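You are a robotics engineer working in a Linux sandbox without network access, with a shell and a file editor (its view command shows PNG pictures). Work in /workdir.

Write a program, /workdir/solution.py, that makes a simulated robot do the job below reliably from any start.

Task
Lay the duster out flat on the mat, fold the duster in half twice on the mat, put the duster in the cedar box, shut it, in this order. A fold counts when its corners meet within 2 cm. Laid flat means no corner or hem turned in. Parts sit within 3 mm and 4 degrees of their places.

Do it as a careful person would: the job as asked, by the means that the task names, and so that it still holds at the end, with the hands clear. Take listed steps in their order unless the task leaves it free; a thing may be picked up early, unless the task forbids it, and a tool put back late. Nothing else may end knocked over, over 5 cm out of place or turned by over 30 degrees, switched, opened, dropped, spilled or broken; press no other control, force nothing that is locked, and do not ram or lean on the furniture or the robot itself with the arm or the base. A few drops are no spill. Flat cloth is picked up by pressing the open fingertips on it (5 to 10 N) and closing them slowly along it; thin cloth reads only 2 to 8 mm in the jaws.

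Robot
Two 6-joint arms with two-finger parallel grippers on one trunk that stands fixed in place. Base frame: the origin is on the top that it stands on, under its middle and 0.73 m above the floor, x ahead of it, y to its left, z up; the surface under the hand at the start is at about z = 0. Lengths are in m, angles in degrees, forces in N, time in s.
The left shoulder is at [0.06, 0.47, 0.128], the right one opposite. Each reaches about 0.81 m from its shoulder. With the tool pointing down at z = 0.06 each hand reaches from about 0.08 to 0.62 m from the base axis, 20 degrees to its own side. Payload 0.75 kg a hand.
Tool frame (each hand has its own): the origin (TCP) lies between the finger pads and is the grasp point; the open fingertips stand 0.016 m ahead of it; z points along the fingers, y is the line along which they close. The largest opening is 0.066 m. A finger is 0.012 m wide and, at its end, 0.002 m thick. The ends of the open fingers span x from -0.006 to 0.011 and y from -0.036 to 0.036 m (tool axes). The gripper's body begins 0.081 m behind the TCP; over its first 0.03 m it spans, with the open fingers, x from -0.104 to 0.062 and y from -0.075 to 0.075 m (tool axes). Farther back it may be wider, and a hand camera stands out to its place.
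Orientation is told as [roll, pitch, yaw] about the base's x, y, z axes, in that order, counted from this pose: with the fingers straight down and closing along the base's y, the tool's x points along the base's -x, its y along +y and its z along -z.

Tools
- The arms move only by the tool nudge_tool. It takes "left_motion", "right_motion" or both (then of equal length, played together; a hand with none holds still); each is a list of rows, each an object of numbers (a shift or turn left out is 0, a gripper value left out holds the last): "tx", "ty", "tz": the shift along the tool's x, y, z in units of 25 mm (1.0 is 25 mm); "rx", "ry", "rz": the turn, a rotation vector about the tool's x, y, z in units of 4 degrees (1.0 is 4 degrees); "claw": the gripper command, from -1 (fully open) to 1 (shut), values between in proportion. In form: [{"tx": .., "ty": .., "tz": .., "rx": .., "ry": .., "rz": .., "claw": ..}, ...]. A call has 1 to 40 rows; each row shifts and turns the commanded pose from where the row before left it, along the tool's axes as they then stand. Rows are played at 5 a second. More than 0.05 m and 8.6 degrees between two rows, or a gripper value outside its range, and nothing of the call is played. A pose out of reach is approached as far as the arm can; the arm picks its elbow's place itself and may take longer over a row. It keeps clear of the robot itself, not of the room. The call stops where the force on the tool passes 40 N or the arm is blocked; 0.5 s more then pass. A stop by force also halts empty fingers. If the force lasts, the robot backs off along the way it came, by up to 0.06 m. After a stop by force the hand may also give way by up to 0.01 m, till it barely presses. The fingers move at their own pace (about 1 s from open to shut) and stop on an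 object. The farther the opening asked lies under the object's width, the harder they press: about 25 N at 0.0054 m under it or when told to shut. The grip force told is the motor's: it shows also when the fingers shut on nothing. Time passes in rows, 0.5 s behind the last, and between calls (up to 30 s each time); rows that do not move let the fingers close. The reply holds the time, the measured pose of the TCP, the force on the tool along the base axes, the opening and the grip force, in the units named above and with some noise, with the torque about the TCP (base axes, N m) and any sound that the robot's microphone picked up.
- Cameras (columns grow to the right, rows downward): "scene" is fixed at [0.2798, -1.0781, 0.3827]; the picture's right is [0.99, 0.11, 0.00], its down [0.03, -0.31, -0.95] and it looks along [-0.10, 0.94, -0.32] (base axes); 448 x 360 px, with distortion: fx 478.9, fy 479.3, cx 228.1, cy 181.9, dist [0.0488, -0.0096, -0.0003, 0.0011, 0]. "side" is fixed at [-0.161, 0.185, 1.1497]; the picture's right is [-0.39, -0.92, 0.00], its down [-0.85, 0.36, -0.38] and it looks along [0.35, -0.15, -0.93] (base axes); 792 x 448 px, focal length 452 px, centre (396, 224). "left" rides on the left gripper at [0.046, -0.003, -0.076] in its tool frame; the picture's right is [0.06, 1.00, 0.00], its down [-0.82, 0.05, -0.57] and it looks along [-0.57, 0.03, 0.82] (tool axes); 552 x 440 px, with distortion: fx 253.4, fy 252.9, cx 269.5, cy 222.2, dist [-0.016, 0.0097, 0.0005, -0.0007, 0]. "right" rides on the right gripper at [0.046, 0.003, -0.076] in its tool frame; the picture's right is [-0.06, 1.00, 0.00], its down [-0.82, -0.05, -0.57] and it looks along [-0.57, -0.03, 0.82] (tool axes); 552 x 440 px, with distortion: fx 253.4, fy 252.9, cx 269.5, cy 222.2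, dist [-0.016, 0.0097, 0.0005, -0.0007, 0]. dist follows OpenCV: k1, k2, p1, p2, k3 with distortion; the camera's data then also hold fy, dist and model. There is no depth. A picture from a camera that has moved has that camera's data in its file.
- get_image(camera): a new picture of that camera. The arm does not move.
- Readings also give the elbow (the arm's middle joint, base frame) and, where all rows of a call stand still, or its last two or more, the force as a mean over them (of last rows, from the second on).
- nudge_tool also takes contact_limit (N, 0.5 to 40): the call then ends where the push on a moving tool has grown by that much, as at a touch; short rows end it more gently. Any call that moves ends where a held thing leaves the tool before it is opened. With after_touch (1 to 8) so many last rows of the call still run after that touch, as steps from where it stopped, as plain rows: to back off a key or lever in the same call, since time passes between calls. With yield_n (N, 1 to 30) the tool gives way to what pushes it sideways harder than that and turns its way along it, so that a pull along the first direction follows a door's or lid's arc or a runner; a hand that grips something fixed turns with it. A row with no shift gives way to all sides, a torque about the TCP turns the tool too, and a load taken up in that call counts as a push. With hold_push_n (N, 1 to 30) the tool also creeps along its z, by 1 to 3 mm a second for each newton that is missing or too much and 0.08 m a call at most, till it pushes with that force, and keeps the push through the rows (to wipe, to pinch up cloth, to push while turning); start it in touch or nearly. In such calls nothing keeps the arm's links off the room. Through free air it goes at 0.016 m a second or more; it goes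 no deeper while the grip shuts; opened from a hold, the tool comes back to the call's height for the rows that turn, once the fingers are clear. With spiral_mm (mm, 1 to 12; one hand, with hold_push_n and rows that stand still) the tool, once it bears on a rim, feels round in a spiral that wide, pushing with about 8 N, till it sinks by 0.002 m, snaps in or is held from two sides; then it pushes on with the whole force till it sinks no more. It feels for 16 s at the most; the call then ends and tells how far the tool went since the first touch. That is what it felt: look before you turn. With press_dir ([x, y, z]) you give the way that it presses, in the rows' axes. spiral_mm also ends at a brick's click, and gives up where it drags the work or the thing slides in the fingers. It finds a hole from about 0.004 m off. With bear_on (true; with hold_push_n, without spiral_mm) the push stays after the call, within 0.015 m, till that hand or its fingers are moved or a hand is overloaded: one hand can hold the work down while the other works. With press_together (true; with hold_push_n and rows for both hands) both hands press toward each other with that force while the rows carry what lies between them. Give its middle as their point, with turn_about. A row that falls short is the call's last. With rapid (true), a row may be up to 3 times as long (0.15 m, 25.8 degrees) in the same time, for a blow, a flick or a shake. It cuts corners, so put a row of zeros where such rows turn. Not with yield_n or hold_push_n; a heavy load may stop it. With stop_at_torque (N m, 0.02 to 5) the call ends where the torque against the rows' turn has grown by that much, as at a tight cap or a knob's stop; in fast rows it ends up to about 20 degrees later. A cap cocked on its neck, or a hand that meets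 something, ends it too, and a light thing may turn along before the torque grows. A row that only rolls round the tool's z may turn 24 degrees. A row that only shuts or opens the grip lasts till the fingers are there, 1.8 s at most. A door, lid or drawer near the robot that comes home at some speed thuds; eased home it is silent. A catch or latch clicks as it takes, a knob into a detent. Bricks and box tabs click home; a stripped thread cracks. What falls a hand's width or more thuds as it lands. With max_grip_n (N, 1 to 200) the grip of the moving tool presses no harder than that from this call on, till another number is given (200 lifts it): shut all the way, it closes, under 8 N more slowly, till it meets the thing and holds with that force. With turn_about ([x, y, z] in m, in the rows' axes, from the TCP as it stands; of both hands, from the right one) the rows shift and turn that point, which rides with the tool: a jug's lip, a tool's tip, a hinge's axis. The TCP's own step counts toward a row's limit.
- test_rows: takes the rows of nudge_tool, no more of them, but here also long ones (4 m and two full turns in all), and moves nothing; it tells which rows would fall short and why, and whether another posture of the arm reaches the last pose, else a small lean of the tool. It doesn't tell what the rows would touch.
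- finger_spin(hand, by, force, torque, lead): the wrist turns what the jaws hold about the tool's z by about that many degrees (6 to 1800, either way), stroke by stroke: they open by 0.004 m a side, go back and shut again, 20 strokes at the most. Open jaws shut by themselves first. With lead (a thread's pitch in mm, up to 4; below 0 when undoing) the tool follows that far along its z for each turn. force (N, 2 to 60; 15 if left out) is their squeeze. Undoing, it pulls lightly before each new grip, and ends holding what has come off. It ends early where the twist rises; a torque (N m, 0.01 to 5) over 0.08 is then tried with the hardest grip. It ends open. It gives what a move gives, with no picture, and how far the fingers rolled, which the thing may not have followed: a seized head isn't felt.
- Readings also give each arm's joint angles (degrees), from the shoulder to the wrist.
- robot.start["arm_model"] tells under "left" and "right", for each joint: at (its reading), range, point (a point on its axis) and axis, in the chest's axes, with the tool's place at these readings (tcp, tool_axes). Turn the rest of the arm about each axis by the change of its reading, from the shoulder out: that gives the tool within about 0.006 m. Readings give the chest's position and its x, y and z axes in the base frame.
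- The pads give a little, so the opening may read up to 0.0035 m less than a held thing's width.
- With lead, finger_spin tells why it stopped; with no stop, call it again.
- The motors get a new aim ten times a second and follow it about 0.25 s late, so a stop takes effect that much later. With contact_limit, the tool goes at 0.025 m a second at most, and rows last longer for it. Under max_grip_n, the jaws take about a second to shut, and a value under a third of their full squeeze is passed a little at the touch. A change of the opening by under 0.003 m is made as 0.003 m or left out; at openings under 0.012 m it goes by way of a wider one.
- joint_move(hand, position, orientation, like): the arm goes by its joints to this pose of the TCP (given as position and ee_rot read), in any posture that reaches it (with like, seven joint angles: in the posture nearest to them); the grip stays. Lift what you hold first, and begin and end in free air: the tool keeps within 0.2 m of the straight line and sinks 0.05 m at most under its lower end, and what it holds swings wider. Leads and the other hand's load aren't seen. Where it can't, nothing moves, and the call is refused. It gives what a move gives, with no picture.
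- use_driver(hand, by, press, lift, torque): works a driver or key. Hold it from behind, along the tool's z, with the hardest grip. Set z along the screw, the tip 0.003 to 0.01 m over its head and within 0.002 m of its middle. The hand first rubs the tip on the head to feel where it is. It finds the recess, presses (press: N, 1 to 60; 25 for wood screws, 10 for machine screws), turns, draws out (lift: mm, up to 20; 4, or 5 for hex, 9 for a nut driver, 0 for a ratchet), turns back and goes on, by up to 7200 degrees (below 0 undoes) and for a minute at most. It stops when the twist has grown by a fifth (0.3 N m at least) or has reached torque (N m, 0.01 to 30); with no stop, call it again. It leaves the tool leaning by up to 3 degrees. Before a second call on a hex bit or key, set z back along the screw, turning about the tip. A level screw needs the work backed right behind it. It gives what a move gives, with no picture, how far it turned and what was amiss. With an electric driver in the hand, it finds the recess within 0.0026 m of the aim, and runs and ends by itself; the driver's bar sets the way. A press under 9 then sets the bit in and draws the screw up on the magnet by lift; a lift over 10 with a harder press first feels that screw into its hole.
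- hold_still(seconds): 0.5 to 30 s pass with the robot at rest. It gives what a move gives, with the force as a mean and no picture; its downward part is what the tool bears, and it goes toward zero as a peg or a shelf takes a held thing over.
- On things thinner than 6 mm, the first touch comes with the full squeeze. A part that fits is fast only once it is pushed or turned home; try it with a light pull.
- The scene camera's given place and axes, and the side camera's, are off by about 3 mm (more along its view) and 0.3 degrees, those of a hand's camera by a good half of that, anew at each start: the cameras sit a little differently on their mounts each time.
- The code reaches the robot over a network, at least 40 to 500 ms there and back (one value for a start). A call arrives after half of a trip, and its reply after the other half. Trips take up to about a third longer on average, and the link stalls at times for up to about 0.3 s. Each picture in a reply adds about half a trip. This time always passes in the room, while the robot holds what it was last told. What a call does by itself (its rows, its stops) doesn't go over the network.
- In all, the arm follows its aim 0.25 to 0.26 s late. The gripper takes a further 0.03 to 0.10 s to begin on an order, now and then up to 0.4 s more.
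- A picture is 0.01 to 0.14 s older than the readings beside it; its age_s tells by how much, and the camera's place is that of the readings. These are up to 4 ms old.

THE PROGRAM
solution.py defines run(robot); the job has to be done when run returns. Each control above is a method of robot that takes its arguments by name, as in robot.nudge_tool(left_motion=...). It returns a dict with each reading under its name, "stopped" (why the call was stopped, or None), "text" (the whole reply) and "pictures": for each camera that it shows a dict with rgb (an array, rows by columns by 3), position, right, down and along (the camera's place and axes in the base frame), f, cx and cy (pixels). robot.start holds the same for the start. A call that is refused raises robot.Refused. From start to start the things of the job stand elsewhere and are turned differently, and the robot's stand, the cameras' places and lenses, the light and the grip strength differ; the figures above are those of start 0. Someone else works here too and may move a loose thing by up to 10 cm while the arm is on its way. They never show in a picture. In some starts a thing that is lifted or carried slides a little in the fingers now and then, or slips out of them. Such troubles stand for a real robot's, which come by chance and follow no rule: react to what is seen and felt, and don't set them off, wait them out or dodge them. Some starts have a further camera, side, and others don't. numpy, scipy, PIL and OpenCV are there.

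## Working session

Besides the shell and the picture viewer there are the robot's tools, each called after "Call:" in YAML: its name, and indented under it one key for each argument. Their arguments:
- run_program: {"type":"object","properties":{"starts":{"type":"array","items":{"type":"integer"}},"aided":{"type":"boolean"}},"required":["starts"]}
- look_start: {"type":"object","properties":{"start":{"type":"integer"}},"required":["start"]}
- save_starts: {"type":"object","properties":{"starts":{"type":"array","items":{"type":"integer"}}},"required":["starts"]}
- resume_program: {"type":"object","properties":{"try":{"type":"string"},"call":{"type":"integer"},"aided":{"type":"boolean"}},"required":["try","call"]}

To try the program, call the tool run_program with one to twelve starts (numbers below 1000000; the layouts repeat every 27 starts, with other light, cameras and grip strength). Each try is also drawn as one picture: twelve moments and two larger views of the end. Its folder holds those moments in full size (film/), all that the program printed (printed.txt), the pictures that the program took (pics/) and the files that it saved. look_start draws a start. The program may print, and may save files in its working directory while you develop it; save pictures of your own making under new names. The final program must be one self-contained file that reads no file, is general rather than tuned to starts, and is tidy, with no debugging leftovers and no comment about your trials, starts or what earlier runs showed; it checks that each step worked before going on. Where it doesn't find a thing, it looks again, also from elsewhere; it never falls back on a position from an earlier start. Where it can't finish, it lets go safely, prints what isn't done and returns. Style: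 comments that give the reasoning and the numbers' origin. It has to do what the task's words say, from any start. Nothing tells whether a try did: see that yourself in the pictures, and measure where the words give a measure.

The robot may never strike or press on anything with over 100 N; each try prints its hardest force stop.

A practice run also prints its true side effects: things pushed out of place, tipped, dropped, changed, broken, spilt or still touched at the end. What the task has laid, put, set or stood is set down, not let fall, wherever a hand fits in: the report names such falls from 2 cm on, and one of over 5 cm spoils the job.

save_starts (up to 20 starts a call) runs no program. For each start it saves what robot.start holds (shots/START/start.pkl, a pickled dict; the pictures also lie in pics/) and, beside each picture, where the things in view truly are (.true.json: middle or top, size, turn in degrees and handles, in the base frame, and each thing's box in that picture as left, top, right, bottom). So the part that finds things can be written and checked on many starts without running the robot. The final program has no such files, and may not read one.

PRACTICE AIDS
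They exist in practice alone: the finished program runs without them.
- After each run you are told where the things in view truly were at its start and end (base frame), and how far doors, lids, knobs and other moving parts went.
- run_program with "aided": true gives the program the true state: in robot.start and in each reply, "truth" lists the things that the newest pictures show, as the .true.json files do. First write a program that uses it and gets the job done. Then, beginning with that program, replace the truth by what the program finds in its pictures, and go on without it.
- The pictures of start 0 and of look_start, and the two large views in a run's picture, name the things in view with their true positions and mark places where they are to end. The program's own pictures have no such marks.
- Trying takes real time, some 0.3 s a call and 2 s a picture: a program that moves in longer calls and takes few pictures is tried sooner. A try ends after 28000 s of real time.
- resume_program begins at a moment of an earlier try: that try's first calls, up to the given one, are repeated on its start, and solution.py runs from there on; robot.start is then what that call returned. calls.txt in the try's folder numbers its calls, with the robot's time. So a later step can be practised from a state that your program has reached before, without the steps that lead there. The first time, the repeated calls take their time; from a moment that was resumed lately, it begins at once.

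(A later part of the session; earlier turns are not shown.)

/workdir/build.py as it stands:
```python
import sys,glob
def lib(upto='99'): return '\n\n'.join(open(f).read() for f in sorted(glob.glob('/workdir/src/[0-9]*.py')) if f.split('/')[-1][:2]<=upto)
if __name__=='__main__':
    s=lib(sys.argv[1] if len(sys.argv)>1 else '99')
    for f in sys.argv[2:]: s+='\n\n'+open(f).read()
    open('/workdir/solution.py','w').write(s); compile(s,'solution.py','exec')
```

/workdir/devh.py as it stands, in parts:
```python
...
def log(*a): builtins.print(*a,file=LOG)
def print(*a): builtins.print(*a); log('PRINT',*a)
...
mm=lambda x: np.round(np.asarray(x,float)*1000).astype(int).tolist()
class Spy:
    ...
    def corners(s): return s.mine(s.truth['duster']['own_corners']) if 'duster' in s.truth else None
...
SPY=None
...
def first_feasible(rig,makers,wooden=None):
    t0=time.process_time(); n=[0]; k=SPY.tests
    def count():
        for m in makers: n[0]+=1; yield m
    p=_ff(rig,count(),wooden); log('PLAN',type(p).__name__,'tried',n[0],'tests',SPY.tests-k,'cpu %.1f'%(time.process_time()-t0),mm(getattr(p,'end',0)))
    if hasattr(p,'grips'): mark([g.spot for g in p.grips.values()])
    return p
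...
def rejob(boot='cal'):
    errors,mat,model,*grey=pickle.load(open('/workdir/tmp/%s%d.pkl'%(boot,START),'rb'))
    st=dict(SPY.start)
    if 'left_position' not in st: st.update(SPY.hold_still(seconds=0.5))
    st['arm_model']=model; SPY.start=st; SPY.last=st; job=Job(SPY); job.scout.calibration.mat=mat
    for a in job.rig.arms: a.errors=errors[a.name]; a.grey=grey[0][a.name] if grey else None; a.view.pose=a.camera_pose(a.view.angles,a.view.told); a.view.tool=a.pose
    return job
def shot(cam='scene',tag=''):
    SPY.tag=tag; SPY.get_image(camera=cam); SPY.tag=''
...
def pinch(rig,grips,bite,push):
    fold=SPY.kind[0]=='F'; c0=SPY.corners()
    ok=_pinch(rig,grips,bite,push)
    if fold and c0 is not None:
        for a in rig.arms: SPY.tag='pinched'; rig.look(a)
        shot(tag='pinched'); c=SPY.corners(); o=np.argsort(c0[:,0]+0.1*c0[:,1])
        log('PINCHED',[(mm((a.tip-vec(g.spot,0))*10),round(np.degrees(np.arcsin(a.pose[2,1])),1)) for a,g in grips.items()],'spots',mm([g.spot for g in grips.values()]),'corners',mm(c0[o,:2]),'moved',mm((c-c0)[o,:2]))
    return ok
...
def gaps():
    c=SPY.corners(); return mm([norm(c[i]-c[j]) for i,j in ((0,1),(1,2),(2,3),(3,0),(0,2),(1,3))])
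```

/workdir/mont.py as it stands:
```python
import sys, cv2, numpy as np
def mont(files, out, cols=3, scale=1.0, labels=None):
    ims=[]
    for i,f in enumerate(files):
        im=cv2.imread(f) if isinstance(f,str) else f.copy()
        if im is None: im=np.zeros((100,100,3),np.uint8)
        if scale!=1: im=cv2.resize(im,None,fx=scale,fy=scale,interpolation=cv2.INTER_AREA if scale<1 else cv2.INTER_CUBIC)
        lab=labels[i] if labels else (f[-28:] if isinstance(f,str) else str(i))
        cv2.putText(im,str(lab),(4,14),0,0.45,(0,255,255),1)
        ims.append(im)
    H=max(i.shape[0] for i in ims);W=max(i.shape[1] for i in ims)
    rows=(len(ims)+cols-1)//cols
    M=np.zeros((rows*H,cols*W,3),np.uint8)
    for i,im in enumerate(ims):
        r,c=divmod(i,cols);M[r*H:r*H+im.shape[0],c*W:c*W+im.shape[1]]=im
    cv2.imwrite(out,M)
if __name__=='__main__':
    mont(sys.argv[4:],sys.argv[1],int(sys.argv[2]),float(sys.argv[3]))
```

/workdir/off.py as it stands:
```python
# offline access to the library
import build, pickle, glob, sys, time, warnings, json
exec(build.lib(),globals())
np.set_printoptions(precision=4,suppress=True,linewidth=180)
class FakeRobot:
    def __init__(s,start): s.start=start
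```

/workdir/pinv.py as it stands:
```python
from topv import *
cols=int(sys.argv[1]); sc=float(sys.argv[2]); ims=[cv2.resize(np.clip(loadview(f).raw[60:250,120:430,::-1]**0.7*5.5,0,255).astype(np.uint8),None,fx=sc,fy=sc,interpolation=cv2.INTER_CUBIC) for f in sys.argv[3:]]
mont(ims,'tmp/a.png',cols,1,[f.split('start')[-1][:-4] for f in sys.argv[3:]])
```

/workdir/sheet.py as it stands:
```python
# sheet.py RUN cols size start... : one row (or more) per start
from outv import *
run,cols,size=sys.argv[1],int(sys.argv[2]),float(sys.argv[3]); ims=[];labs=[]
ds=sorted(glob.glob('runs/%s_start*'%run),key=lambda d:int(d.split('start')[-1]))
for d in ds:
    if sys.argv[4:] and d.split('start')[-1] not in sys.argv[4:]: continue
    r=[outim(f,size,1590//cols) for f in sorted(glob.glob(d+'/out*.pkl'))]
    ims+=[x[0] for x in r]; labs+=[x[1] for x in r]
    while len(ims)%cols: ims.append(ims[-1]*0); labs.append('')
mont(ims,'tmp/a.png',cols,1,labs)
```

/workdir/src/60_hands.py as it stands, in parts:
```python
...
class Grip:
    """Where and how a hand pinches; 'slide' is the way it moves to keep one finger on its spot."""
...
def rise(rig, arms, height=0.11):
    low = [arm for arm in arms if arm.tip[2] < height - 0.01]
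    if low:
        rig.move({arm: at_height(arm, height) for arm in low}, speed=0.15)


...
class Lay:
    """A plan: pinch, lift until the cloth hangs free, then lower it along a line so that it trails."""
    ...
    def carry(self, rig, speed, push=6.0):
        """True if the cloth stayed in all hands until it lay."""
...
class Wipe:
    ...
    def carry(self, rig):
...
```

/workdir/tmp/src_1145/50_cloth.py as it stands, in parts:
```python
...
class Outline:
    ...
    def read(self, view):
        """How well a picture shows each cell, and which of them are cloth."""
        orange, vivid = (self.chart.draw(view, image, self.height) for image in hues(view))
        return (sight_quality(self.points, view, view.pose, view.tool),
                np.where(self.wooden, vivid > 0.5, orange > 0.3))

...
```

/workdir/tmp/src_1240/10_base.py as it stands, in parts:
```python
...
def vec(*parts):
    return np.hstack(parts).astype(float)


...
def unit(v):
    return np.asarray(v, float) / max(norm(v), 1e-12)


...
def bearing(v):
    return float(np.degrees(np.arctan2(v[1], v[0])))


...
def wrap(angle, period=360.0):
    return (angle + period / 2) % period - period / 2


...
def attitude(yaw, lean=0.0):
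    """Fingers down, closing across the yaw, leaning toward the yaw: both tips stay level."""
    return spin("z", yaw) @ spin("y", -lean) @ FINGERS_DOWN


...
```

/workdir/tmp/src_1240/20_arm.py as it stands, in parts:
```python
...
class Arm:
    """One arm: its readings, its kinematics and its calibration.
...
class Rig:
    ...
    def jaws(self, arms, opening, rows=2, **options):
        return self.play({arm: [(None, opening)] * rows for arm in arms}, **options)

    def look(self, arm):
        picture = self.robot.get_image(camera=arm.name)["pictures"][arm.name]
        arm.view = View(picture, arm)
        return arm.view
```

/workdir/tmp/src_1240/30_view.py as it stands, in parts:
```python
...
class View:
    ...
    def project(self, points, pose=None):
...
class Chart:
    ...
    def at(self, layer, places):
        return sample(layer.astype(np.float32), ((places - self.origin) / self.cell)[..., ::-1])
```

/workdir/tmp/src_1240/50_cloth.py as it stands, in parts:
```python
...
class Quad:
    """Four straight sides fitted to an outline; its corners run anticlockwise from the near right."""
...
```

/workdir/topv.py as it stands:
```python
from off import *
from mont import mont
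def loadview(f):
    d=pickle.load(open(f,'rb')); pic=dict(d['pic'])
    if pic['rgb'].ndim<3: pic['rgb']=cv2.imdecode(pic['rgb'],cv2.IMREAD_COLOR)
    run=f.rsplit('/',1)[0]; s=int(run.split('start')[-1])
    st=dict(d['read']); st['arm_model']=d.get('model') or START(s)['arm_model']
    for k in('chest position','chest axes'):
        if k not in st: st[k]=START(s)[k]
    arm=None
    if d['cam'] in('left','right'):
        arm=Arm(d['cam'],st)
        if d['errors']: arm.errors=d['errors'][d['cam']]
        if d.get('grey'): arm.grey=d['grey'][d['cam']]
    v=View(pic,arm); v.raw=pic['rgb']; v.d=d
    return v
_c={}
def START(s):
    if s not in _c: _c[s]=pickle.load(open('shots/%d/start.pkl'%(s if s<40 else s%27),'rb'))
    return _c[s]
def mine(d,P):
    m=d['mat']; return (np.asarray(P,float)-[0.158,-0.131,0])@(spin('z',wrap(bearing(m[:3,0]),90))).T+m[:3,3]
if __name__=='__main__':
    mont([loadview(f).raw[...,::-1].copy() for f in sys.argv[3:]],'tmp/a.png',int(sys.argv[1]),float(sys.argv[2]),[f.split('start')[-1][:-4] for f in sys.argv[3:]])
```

View /workdir/tmp/a.png

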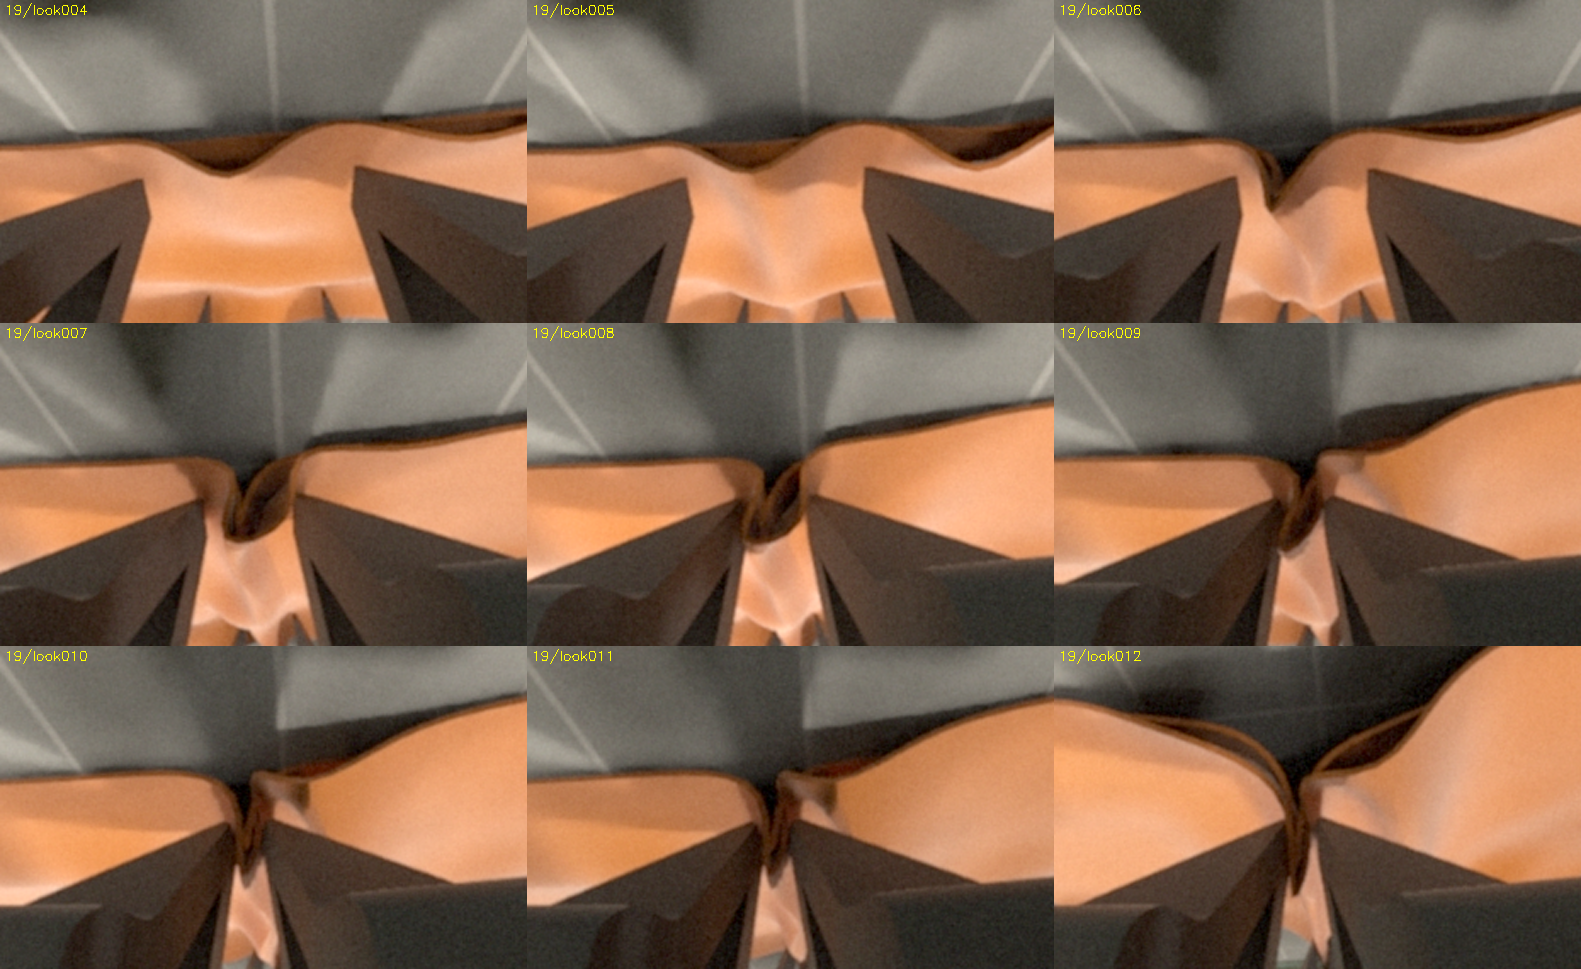

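```bash
cd /workdir && python3 - <<'EOF'
s=open('devh.py').read()
s=s.replace("""        for a in rig.arms: SPY.tag='pinched'; rig.look(a)
        shot(tag='pinched'); c=SPY.corners()""","""        SPY.tag='pinched'; rig.look(rig.right); SPY.tag=''
        c=SPY.corners()""")
s=s.replace("'spots',mm([g.spot for g in grips.values()])","[(a.width,SPY.last[a.name+'_finger_force']) for a in grips],'spots',mm([g.spot for g in grips.values()])")
open('devh.py','w').write(s)
EOF
cat > exp.py <<'EOF'
PUSH=6
def f2(rig,strip,place):
    hems, crease = strip.at(0.5, 0), strip.at(0.5, 1)
    along = unit(crease - hems); b=bearing(along)
    grips={rig.left:Grip(crease-0.024*along,attitude(b+180,36)),rig.right:Grip(hems+0.02*along,attitude(b,36))}
    end=place+vec(0.09,0.03)
    yield lambda: Lay(grips,0.064,0.13,end-vec(0.175,0),end,wrap(90-b))
def main():
    job=rejob(); rig=job.rig; job.last_seen=job.place
    q=Quad(job.look(0.17,0.005)); SPY.kind='F2'
    plan=first_feasible(rig,f2(rig,q,job.place),job.scout.wooden)
    plan.carry(rig,0.12,PUSH); rig.jaws(rig.arms,0.03,rows=4); rise(rig,rig.arms)
    Quad(job.look(0.17,0.005)); log('GAPS',gaps())
EOF
python3 build.py 99 devh.py exp.py
```

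```text
(no output)
```

Call:
resume_program:
  try: "049_start19"
  call: 236
  aided: true

```text
start 19: the program ran to its end; ended at 439 s after 27 calls; force stops 0; side effects: none; picture: runs/054_start19/film.png
truly, at the start (base frame, m): duster middle [0.322, -0.495, 0.016], its own corners [[0.39, -0.594, 0.019], [0.312, -0.576, 0.017], [0.273, -0.39, 0.001], [0.407, -0.506, 0.023]], 32% lying open; mat top [0.158, -0.131, 0.0], turned 90.0 degrees; duster box top [0.288, 0.204, 0.017], turned -180.0 degrees; cedar lid middle [0.04, 0.24, 0.027], turned 86.0 degrees; cedar box middle [0.288, 0.204, 0.035], turned -90.0 degrees; cedar box job board middle [0.183, 0.204, 0.006], turned -90.0 degrees
truly, at the end (base frame, m): duster middle [0.257, -0.093, 0.009], its own corners [[0.171, -0.109, 0.001], [0.209, -0.154, 0.001], [0.201, -0.176, 0.001], [0.155, -0.089, 0.001]], 31% lying open; mat top [0.158, -0.131, 0.0], turned 90.0 degrees; duster box top [0.288, 0.204, 0.017], turned -180.0 degrees; cedar lid middle [0.04, 0.24, 0.027], turned 86.0 degrees; cedar box middle [0.288, 0.204, 0.035], turned -90.0 degrees; cedar box job board middle [0.183, 0.204, 0.006], turned -90.0 degrees
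```

```bash
cd /workdir; cut -c1-230 runs/054_start19/log.txt | tail -n +11 | grep -v "look"; python3 topv.py 4 0.72 runs/054_start19/look00[4-9].pkl
```

```text
 #9 t407.3 l 6 [0.2057, -0.0664, 0.0313] [1.6, -37.4, -91.7] F [-0.35, 1.39, 4.1] w 0.066 0.0   
 #9 t407.3 r 6 [0.1991, -0.1682, 0.0259] [0.5, -35.2, 85.7] F [-0.72, -1.8, 1.98] w 0.066 0.1   
 #10 t409.0 l 5 [0.2068, -0.0673, 0.0227] [1.9, -37.4, -91.7] F [-0.05, 1.46, 6.38] w 0.0628 0.3   
 #10 t409.0 r 5 [0.2014, -0.1666, 0.0201] [0.3, -35.7, 86.1] F [-1.11, -1.76, 5.65] w 0.0632 0.1   
 #11 t410.5 l 4 [0.2069, -0.0676, 0.0227] [1.8, -37.6, -91.5] F [-0.9, 3.3, 7.83] w 0.0628 0.1   
 #11 t410.5 r 4 [0.2016, -0.1662, 0.0199] [0.2, -35.9, 86.1] F [-1.47, -1.46, 6.88] w 0.0632 0.1   
 #12 t412.0 l 4 [0.2072, -0.0682, 0.0227] [1.8, -37.7, -91.4] F [-0.61, 2.85, 8.23] w 0.0628 0.1   
 #13 t413.5 l 4 [0.2073, -0.0686, 0.0227] [1.9, -37.8, -91.4] F [0.03, 1.58, 8.52] w 0.0628 0.0   
 #14 t415.0 l 4 [0.2073, -0.0686, 0.0226] [1.8, -37.8, -91.4] F [-0.24, 1.78, 9.23] w 0.0628 0.0   
 #15 t422.3 l 15 [0.2079, -0.0697, 0.0226] [2.4, -38.3, -92.0] F [-0.01, 0.4, 7.43] w 0.0032 27.0   
 #15 t422.3 r 15 [0.2037, -0.166, 0.0202] [0.2, -35.8, 85.9] F [-0.07, 0.08, 5.18] w 0.0108 30.3   
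PINCHED [([15, -49, 79], 0.5), ([25, 19, 75], -0.1)] [(0.0032, 27.0), (0.0108, 30.3)] spots [[201, -69], [198, -158]] corners [[62, -171], [63, -178], [334, -171], [336, -180]] moved [[26, 17], [30, 11], [-15, 10], [-16, 14]]
 #17 t425.9 l 12 [0.1279, -0.0668, 0.163] [1.1, -37.1, -90.5] F [3.1, -14.9, 1.0] w 0.0032 27.5   
 #17 t425.9 r 12 [0.1301, -0.1645, 0.1699] [0.5, -37.2, 87.0] F [4.8, 8.5, 2.1] w 0.0108 29.2   
HELD [[126, -69, 147], [126, -159, 154]] [0.0032, 0.0108] [[149, -102, 1], [145, -151, 27], [124, -168, 46], [121, -79, 1]]
 #19 t427.5 l 3 [0.1277, -0.0666, 0.1631] [1.2, -37.1, -90.6] F [2.98, -14.9, 0.12] w 0.0032 27.3   
 #19 t427.5 r 3 [0.1303, -0.1644, 0.1699] [0.5, -37.3, 87.0] F [3.12, 6.79, 1.91] w 0.0108 30.0   
 #20 t430.4 l 11 [0.3041, -0.0646, 0.0285] [2.0, -37.1, -90.8] F [-6.5, 9.3, 4.2] w 0.0032 27.2   
 #20 t430.4 r 11 [0.2996, -0.1663, 0.0239] [1.2, -35.6, 87.2] F [-5.7, -4.9, 4.5] w 0.0108 29.5   
HELD [[298, -69, 14], [295, -156, 12]] [0.0032, 0.0108] [[167, -109, 1], [204, -152, 1], [197, -173, 1], [151, -87, 2]]
ACT F2 True [32, 108] t430 #21
 #22 t432.5 l 4 [0.3068, -0.0641, 0.0286] [2.1, -37.2, -90.6] F [-4.62, 7.26, 3.61] w 0.0304 0.1   
 #22 t432.5 r 4 [0.3009, -0.166, 0.0237] [1.2, -35.8, 86.9] F [-5.0, -4.06, 3.25] w 0.0296 0.0   
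 #23 t434.4 l 5 [0.306, -0.0659, 0.1099] [1.2, -36.1, -89.9] F [0.2, -1.1, -7.2] w 0.0304 0.1   
 #23 t434.4 r 5 [0.3026, -0.168, 0.1141] [1.6, -35.3, 86.1] F [0.3, 1.1, -8.0] w 0.0296 0.1   
 #26 t439.1 l 17 [0.2761, 0.2598, 0.2126] [0.4, -2.5, -50.4] F [7.1, -6.6, 1.8] w 0.066 0.0   
 #26 t439.1 r 17 [0.0919, -0.103, 0.3123] [-0.4, 26.6, -4.1] F [-3.9, -11.9, -8.5] w 0.0656 0.1   
QUAD 2 F2 t439 #27 open 0.32 mid [240, -98] sides [206, 132, 141, 184] diag [247, 215] blunt [72, 1, 9, 11] stray 46 true sides [59, 23, 98, 26] diag [73, 85] open 0.31 top 0.037
GAPS [59, 23, 98, 26, 73, 85]
END t439 #27
```

View /workdir/tmp/a.png

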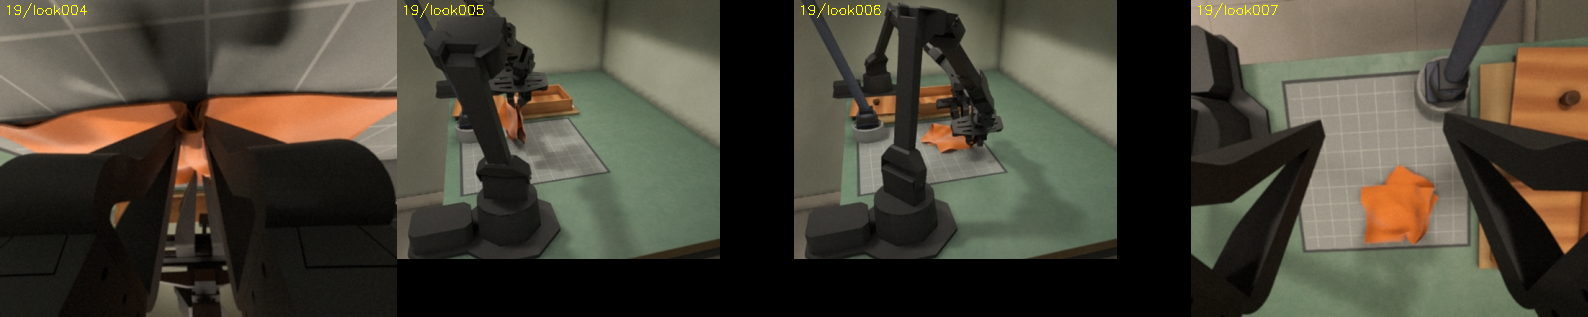

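```bash
cd /workdir && python3 pinv.py 3 1.7 runs/054_start19/look004.pkl runs/051_start19/look005.pkl runs/052_start19/look005.pkl runs/054_start19/look007.pkl runs/051_start19/look004.pkl runs/052_start19/look004.pkl
```

```text
(no output)
```

View /workdir/tmp/a.png

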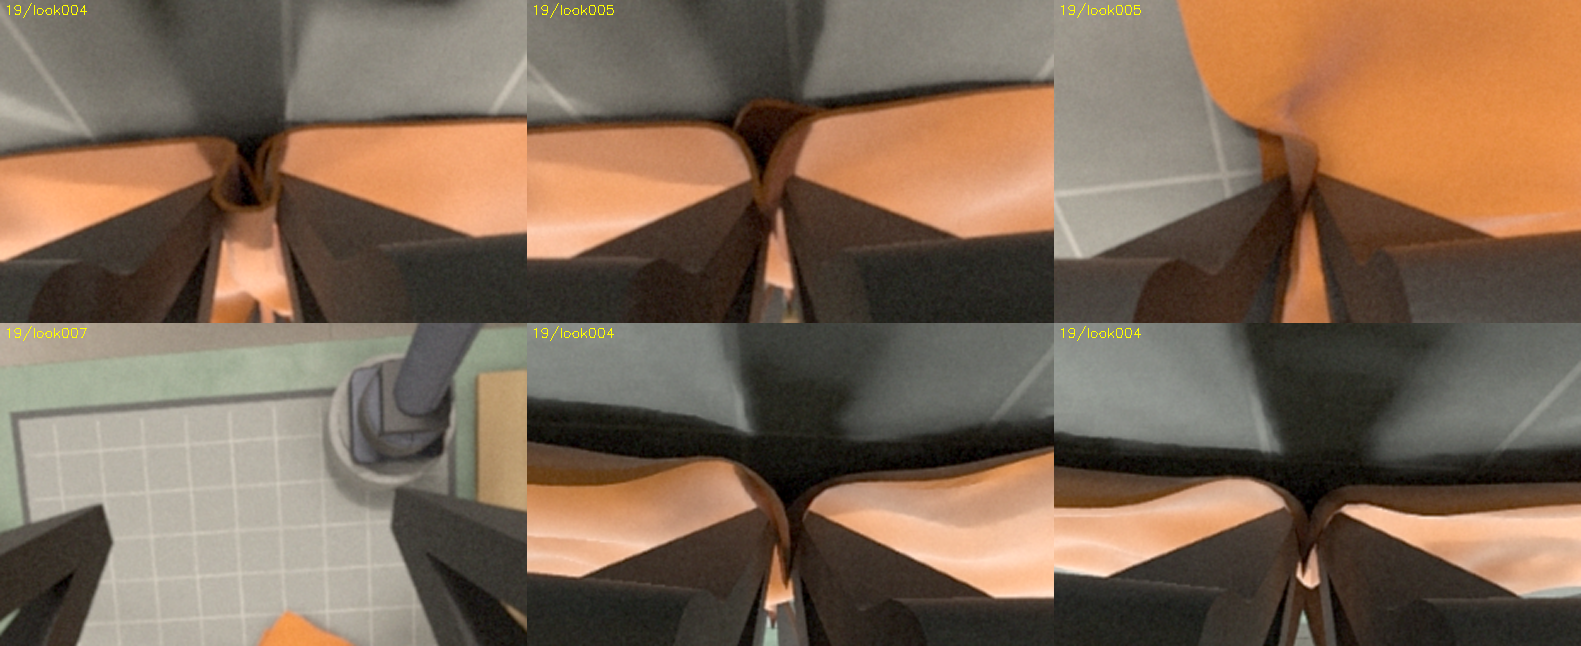

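```bash
cd /workdir && python3 sheet.py 049 10 0.46 12 13 14 15 16 17 18 20 22 23
```

```text
(no output)
```

View /workdir/tmp/a.png

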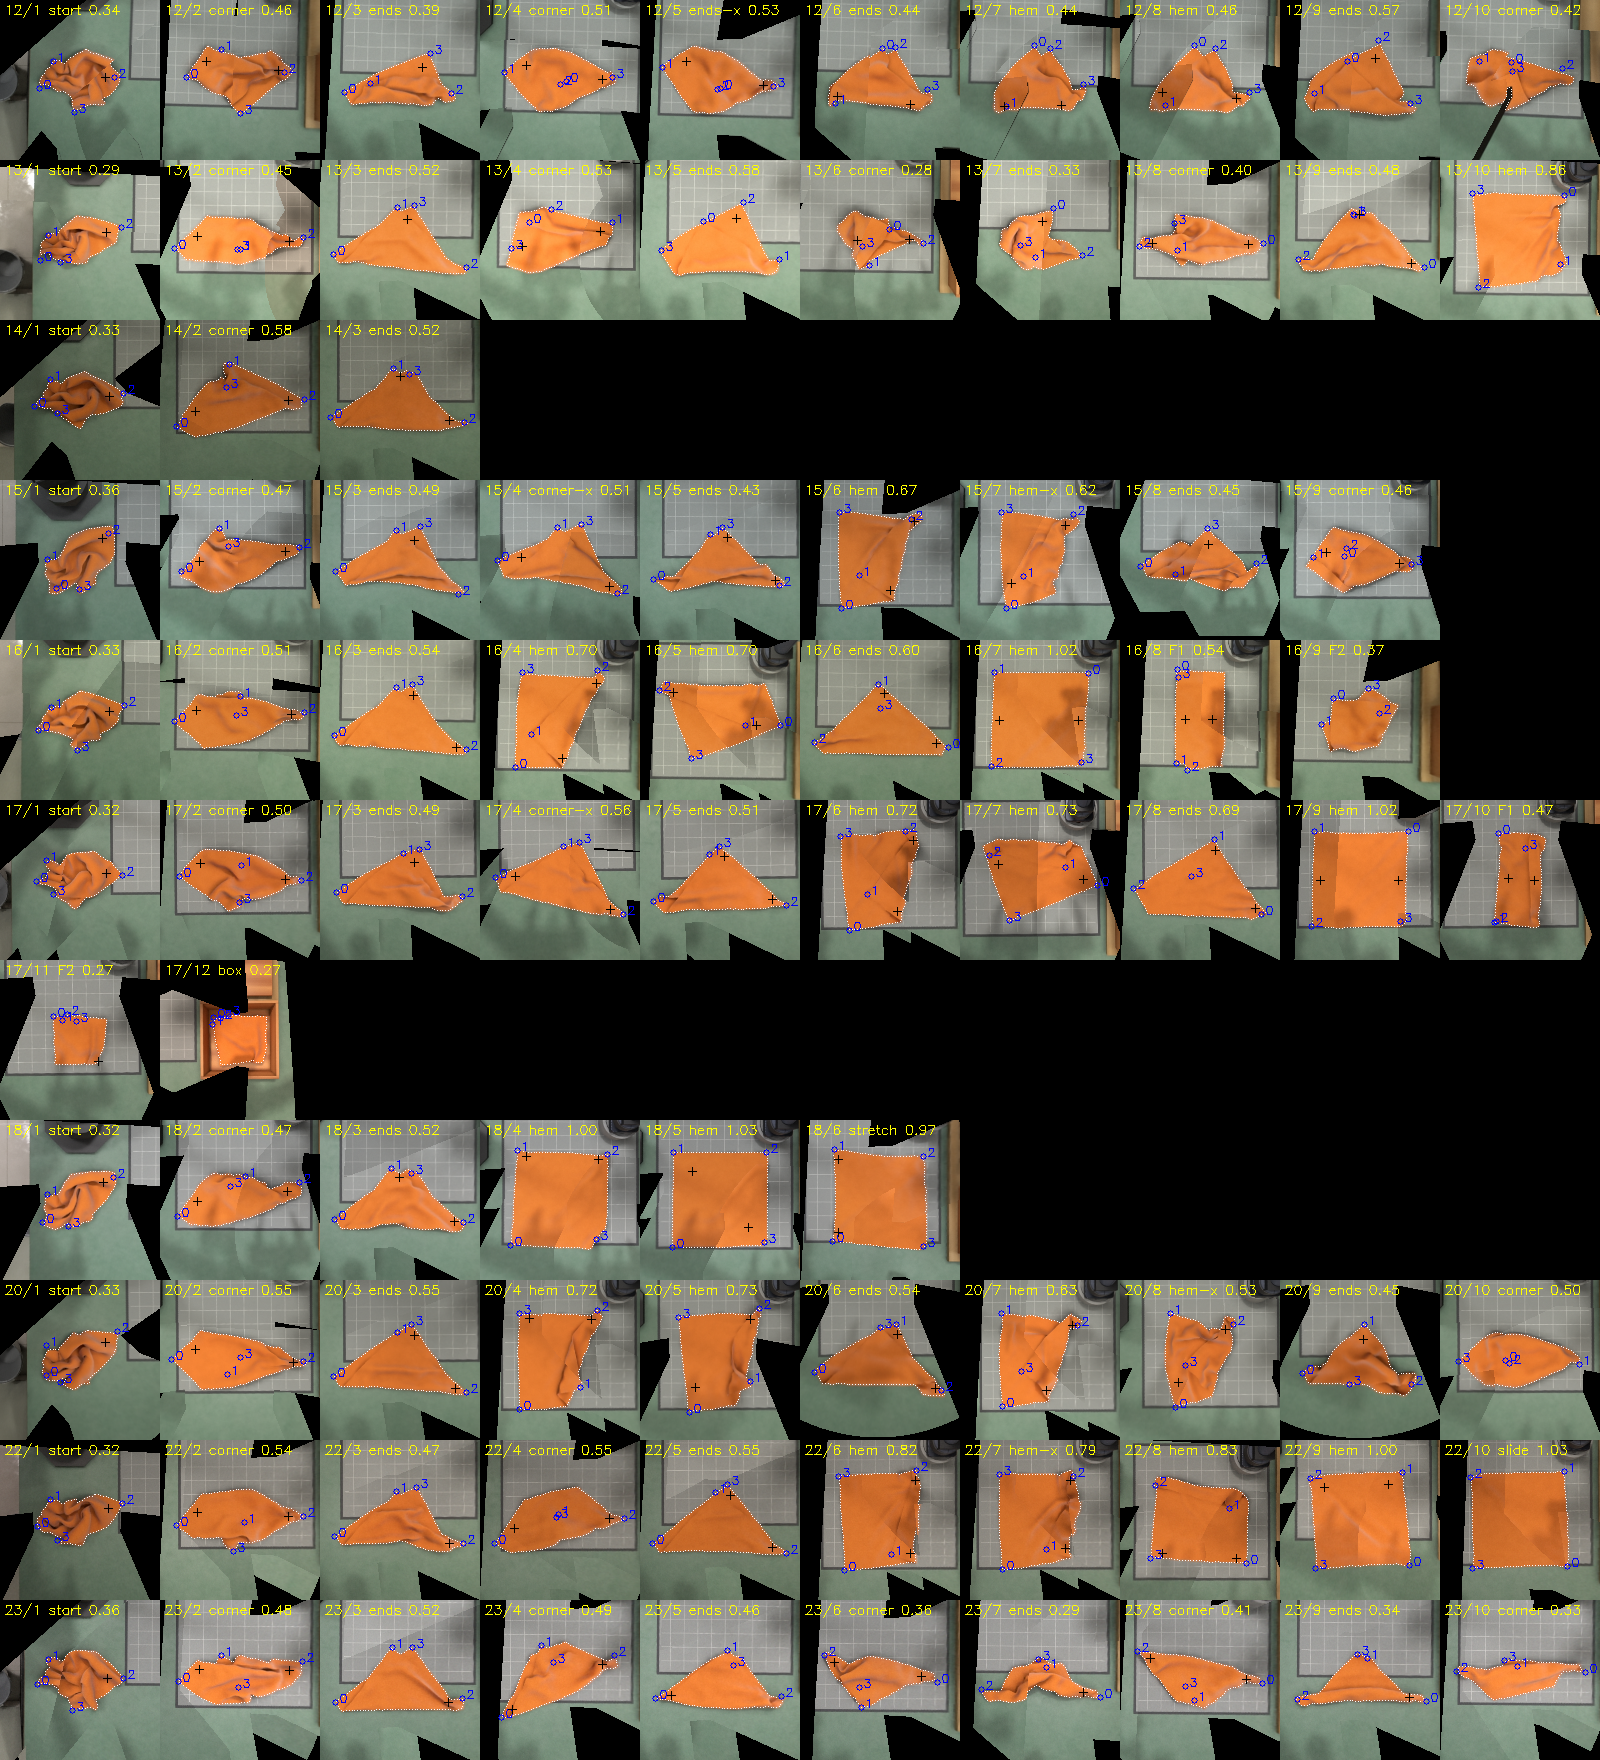

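```bash
cd /workdir && for s in 13 21 22; do grep -B6 -A1 "STOP.*force\|STOP.*N " runs/049_start$s/log.txt | cut -c1-260 | head -24; echo; done; for s in 14 15 18; do grep -B5 "PRINT" runs/049_start$s/log.txt | cut -c1-260 | head -8; done
```

```text
 #137 t234.2 l 15 [0.2602, -0.0047, 0.0662] [1.1, -1.4, -100.1] F [0.0, -4.3, 12.6] w 0.0497 0.1   
 #137 t234.2 r 15 [0.2614, -0.1541, 0.0477] [3.6, -1.5, 78.7] F [1.1, -1.1, -4.1] w 0.05 0.0   
 #138 t235.1 l 2 [0.2608, -0.0053, 0.0608] [0.7, -0.9, -100.2] F [-7.7, 10.4, 18.4] w 0.0497 0.1   
 #138 t235.1 r 2 [0.2612, -0.1572, 0.0423] [3.8, -0.8, 78.2] F [1.7, -3.1, -11.7] w 0.05 0.0   
 #139 t235.9 l 6 [0.2615, -0.0046, 0.0577] [0.6, -0.7, -100.1] F [-4.5, 1.3, 21.8] w 0.0497 0.0   ['left hand out of reach, approached as far as the arm can: row 1 (row 1: the arm would meet the other arm; short by 0.009 m and 0.0 degrees)']
 #139 t235.9 r 6 [0.2622, -0.1571, 0.0389] [3.7, -1.0, 78.1] F [2.0, -3.1, -10.6] w 0.05 0.1   ['left hand out of reach, approached as far as the arm can: row 1 (row 1: the arm would meet the other arm; short by 0.009 m and 0.0 degrees)']
 #140 t237.2 l 5 [0.2651, -0.0062, 0.0374] [1.9, -2.8, -100.8] F [-1.87, -1.55, 33.08] w 0.0497 0.0  STOP stopped in row 4 (left hand): the force on the tool passed its limit at 40 N (the readings are from after the  
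 #140 t237.2 r 5 [0.2624, -0.1547, 0.0226] [3.8, -0.4, 77.6] F [2.19, -6.36, -2.3] w 0.05 0.1  STOP stopped in row 4 (left hand): the force on the tool passed its limit at 40 N (the readings are from after the  
 #141 t241.6 l 13 [0.2652, -0.0063, 0.0378] [1.9, -2.8, -100.8] F [-0.4, 1.72, 0.0] w 0.0021 33.2   

 #124 look 22 right 
QUAD 5 hem t212 #124 open 1.02 mid [299, -122] sides [267, 270, 268, 277] diag [386, 380] blunt [4, 3, 9, 5] stray 9 true sides [277, 275, 266, 259] diag [383, 379] open 0.99 top 0.012
HEMS [(0.7, 271, -94), (1.0, 274, 0), (1.5, 262, 174), (1.9, 249, 88)]
PLAN Wipe tried 1 tests 1 cpu 0.1 0
 #126 t217.0 l 15 [0.2167, -0.0044, 0.043] [-4.5, 2.2, -90.8] F [0.8, 11.7, 1.2] w 0.0 15.1   
 #126 t217.0 r 15 [0.2063, -0.242, 0.0469] [-2.3, 3.7, 88.0] F [3.6, -13.0, 7.2] w 0.0 15.9   
 #127 t218.2 l 2 [0.2163, -0.0032, 0.0351] [-4.5, 2.5, -91.4] F [1.0, -1.9, -0.9] w 0.0 14.8  STOP stopped in row 2 (right hand): the force on the tool passed its limit at 43 N (the readings are from after the 
 #127 t218.2 r 2 [0.2046, -0.2433, 0.0405] [-1.6, 4.8, 88.8] F [1.5, 2.5, 0.6] w 0.0 0.2  STOP stopped in row 2 (right hand): the force on the tool passed its limit at 43 N (the readings are from after the 
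 #128 t219.7 l 4 [0.2182, -0.0002, 0.023] [-4.7, 2.8, -91.1] F [0.7, 1.7, -1.3] w 0.0 15.0   

 #206 look 29 right 
QUAD 9 hem t360 #206 open 1.00 mid [295, -141] sides [269, 273, 265, 267] diag [386, 373] blunt [8, 3, 5, 3] stray 7 true sides [272, 267, 261, 272] diag [383, 375] open 0.97 top 0.01
HEMS [(0.8, 266, 91), (0.9, 266, -175), (1.3, 261, -86), (1.4, 256, 3)]
PLAN Wipe tried 1 tests 1 cpu 0.1 0
 #208 t364.5 l 15 [0.2245, -0.0392, 0.049] [-2.0, 0.3, -89.7] F [1.1, 18.0, 9.0] w 0.0 24.0   
 #208 t364.5 r 15 [0.2077, -0.2765, 0.0448] [4.3, 3.2, 81.2] F [4.1, -24.4, 1.7] w 0.0 23.4   
 #209 t365.5 l 2 [0.2244, -0.0375, 0.0448] [-2.2, 1.1, -89.8] F [-0.4, 0.1, 0.2] w 0.0 0.0  STOP stopped in row 2 (left hand): the force on the tool passed its limit at 45 N (the readings are from after the  
 #209 t365.5 r 2 [0.2077, -0.2776, 0.0404] [4.5, 3.8, 81.3] F [3.1, 1.7, -3.8] w 0.0 24.3  STOP stopped in row 2 (left hand): the force on the tool passed its limit at 45 N (the readings are from after the  
 #210 t367.1 l 5 [0.2263, -0.0402, 0.0273] [-1.9, 0.3, -89.9] F [1.1, 0.5, 5.2] w 0.0 0.1   

 #77 t116.6 l 5 [0.4128, -0.0023, 0.023] [0.9, 1.0, -31.7] F [-7.66, 11.04, 1.52] w 0.0436 0.0   
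 #77 t116.6 r 5 [0.2867, -0.1562, 0.0189] [-1.7, 3.0, -9.2] F [0.99, 1.59, 5.18] w 0.0439 0.0   
 #78 t117.9 l 4 [0.4126, -0.0041, 0.0225] [0.8, 0.7, -31.7] F [2.29, -2.03, 3.42] w 0.0436 0.2   
 #78 t117.9 r 4 [0.2873, -0.1554, 0.0183] [-1.6, 2.9, -9.2] F [0.34, 0.48, 8.73] w 0.0439 0.1   
 #79 t119.3 r 4 [0.2873, -0.1555, 0.0182] [-1.6, 2.9, -9.2] F [1.75, 2.65, 9.12] w 0.0439 0.1   
PRINT Gave up: the left arm does not reach [ 0.402 -0.026  0.026].  Not done: lay the duster out flat; fold it once; fold it again; put it in the box; shut the box.
 #186 t331.7 r 6 [0.2236, -0.2471, 0.0318] [1.3, 0.3, 81.6] F [5.88, -19.26, -5.35] w 0.05 0.1   
 #187 t333.4 l 5 [0.2513, -0.0358, 0.0208] [2.4, -4.2, -94.7] F [-3.23, 17.65, 21.72] w 0.05 0.1   
 #187 t333.4 r 5 [0.2249, -0.2461, 0.0183] [1.4, 1.2, 80.8] F [1.81, -36.2, 8.8] w 0.0491 0.1   
 #188 t335.7 l 13 [0.2524, -0.0344, 0.0209] [2.5, -4.4, -94.6] F [-2.86, 17.71, 20.96] w 0.032 0.1  STOP stopped in row 4 (right hand): the held thing left the tool; the commanded pose is now the measured one 
 #188 t335.7 r 13 [0.2294, -0.2449, 0.0184] [0.4, 0.8, 81.2] F [4.97, -33.9, 6.34] w 0.0302 0.1  STOP stopped in row 4 (right hand): the held thing left the tool; the commanded pose is now the measured one 
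PRINT Gave up: a move was refused: row 1 steps farther than a row can; nothing moved.  Not done: lay the duster out flat; fold it once; fold it again; put it in the box; shut the box.
QUAD 6 stretch t227 #142 open 0.97 mid [234, -110] sides [262, 268, 267, 260] diag [393, 353] blunt [1, 1, 13, 5] stray 9 true sides [266, 258, 261, 262] diag [360, 380] open 0.94 top 0.011
HEMS [(0.8, 262, -1), (1.3, 259, 85), (1.8, 250, -94), (2.0, 264, -179)]
PLAN Lay tried 1 tests 1 cpu 1.0 [96, -143]
 #144 t231.9 l 15 [0.1547, -0.2075, 0.0319] [-1.7, -28.8, -84.0] F [-4.9, 26.7, -1.1] w 0.044 0.1   
 #144 t231.9 r 15 [0.3164, -0.241, 0.0439] [3.6, 0.4, 78.9] F [0.8, 2.2, 5.2] w 0.044 0.0   
PRINT Gave up: the left arm does not reach [ 0.077 -0.238  0.057].  Not done: lay the duster out flat; fold it once; fold it again; put it in the box; shut the box.
```

```bash
cd /workdir && cat > t1.py <<'EOF'
from topv import *
def draw(f,hand,plane,S=5):
    v=loadview(f); d=v.d; st=dict(d['read']); st['arm_model']=d['model']; st['chest position']=START(19)['chest position']; st['chest axes']=START(19)['chest axes']
    a=Arm(hand,st); a.errors=d['errors'][hand]; T=a.pose
    P=lambda *p: v.project((T@vec(p,1))[:3])
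    c=P(-0.02,0,-0.08).astype(int); h=75
    im=cv2.resize(np.clip(v.raw[c[1]-h:c[1]+h,c[0]-h:c[0]+h,::-1]**0.6*10,0,255).astype(np.uint8),None,fx=S,fy=S,interpolation=cv2.INTER_CUBIC)
    q=lambda p: tuple(((p-(c-h)+0.5)*S).astype(int).tolist())
    for u in np.arange(-0.14,0.1,0.02):
        for z in np.arange(-0.2,0.02,0.02):
            p=q(P(u,0,z) if plane=='x' else P(0,u,z)); cv2.circle(im,p,2,(0,0,255) if abs(u)<1e-6 or abs(z+0.1)<1e-6 or abs(u+0.1)<1e-6 else (0,255,255),-1)
    return im
mont([draw('runs/052_start19/look006.pkl','right','x'),draw('runs/050_start19/look007.pkl','right','y')],'tmp/a.png',2,1,['',''])
EOF
python3 t1.py; for s in 16 17 19; do grep -A4 "STEP F1" runs/049_start$s/log.txt | cut -c1-160 | tail -3; done
```

```text
 #177 t310.4 l 11 [0.2162, -0.0234, 0.0469] [2.5, 2.8, -90.6] F [0.7, -2.3, 3.9] w 0.0438 0.1   
 #177 t310.4 r 11 [0.2182, -0.2604, 0.0476] [1.1, 0.3, 89.1] F [0.2, 0.6, 4.8] w 0.0436 0.0   
 #178 t311.5 l 2 [0.2169, -0.0251, 0.0439] [2.5, 2.9, -90.6] F [-4.4, 14.5, -0.1] w 0.0438 0.1   
 #204 t333.6 l 10 [0.2154, -0.0343, 0.0422] [0.7, -0.5, -88.7] F [0.8, -0.7, 3.8] w 0.0437 0.0   
 #204 t333.6 r 10 [0.2246, -0.2725, 0.0449] [0.6, 3.5, 91.0] F [0.4, 0.9, 4.6] w 0.0437 0.1   
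 #205 t334.6 l 2 [0.2157, -0.0362, 0.04] [0.6, -0.5, -88.7] F [-2.8, 15.4, -0.7] w 0.0437 0.0   
 #213 t354.7 l 11 [0.2036, -0.0526, 0.0393] [0.9, -1.5, -101.5] F [0.4, -2.0, 3.7] w 0.044 0.0   
 #213 t354.7 r 11 [0.1704, -0.2642, 0.0454] [-1.0, -0.9, 76.2] F [1.8, 1.1, 4.9] w 0.044 0.1   
 #214 t355.8 l 2 [0.216, -0.0512, 0.0413] [1.2, -1.7, -101.4] F [-4.4, 15.7, -1.6] w 0.044 0.0   
```

View /workdir/tmp/a.png

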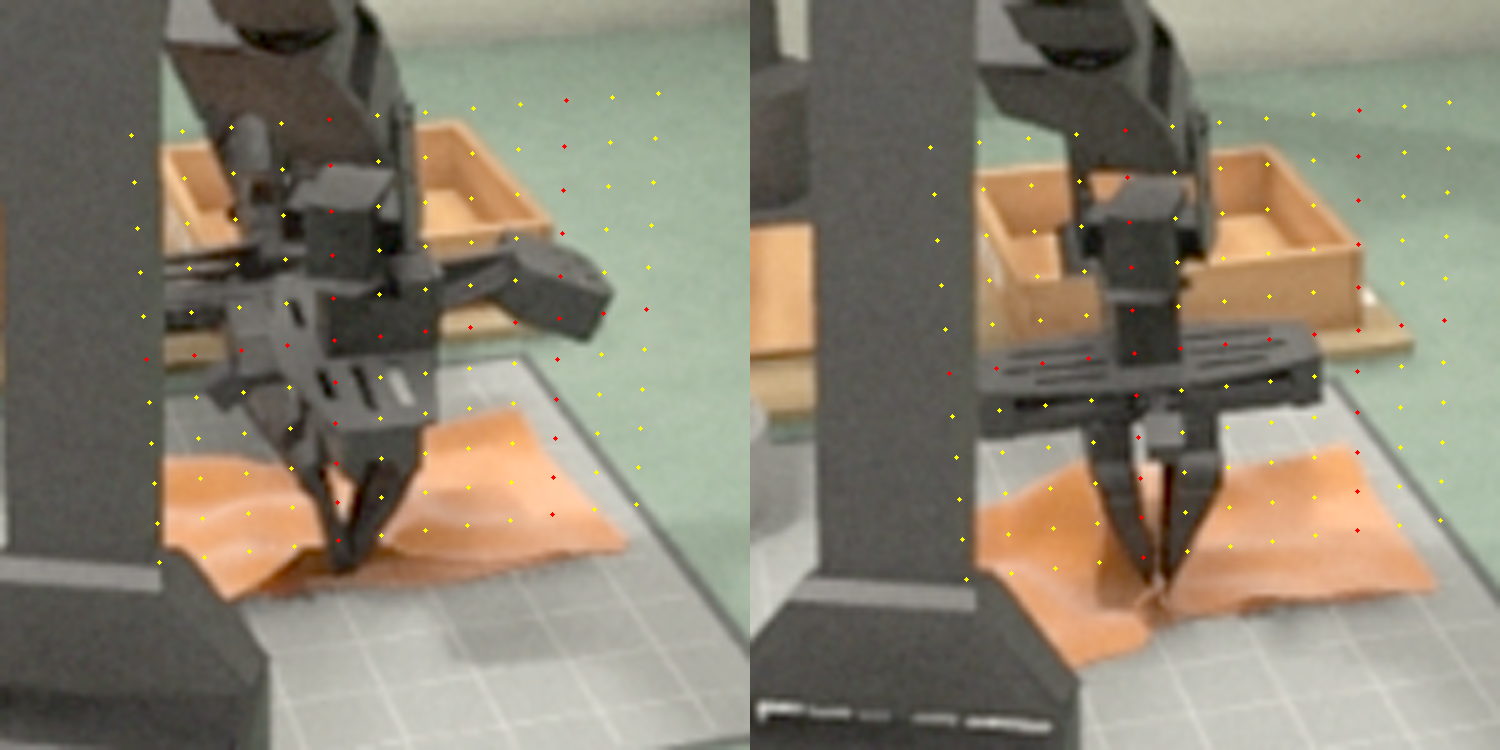

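```bash
cd /workdir && ls runs/049_start18/film | tail -4; tail -8 runs/049_start18/log.txt | cut -c1-200; python3 -c "
import pickle,glob
o=pickle.load(open('runs/049_start18/out006.pkl','rb')); print(o['marks'],o['truth'])"; python3 - <<'EOF'
import cv2,glob
from mont import mont
fs=sorted(glob.glob('/workdir/runs/049_start18/film/*'))[-4:]
print(fs); mont([cv2.resize(cv2.imread(f),(780,440)) for f in fs[:2]],'/workdir/tmp/a.png',2,1,['']*2)
EOF
```

```text
08_154s.png
09_185s.png
10_207s.png
11_237s.png
 #144 t231.9 l 15 [0.1547, -0.2075, 0.0319] [-1.7, -28.8, -84.0] F [-4.9, 26.7, -1.1] w 0.044 0.1   
 #144 t231.9 r 15 [0.3164, -0.241, 0.0439] [3.6, 0.4, 78.9] F [0.8, 2.2, 5.2] w 0.044 0.0   
PRINT Gave up: the left arm does not reach [ 0.077 -0.238  0.057].  Not done: lay the duster out flat; fold it once; fold it again; put it in the box; shut the box.
 #145 t233.6 l 5 [0.1546, -0.2092, 0.092] [-1.6, -33.0, -84.1] F [1.1, -15.0, -3.8] w 0.044 0.2   
 #145 t233.6 r 5 [0.3151, -0.24, 0.1097] [5.1, 1.7, 79.4] F [0.5, 0.2, -8.5] w 0.044 0.1   
 #146 t237.0 l 14 [0.2813, 0.283, 0.2155] [-0.7, 0.3, -44.5] F [8.7, -6.4, 3.4] w 0.0659 0.1   
 #146 t237.0 r 14 [0.2605, -0.2733, 0.2043] [3.4, 4.1, 46.0] F [1.9, 1.2, -5.7] w 0.0659 0.0   
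END t237 #146
[array([ 0.11593166, -0.23127489]), array([ 0.32568419, -0.23134738])] [[ 0.35332993 -0.24853933  0.001     ]
 [ 0.08734191 -0.24380945  0.002     ]
 [ 0.10604704  0.01314019  0.001     ]
 [ 0.3670488   0.01342401  0.011     ]]
['/workdir/runs/049_start18/film/08_154s.png', '/workdir/runs/049_start18/film/09_185s.png', '/workdir/runs/049_start18/film/10_207s.png', '/workdir/runs/049_start18/film/11_237s.png']
```

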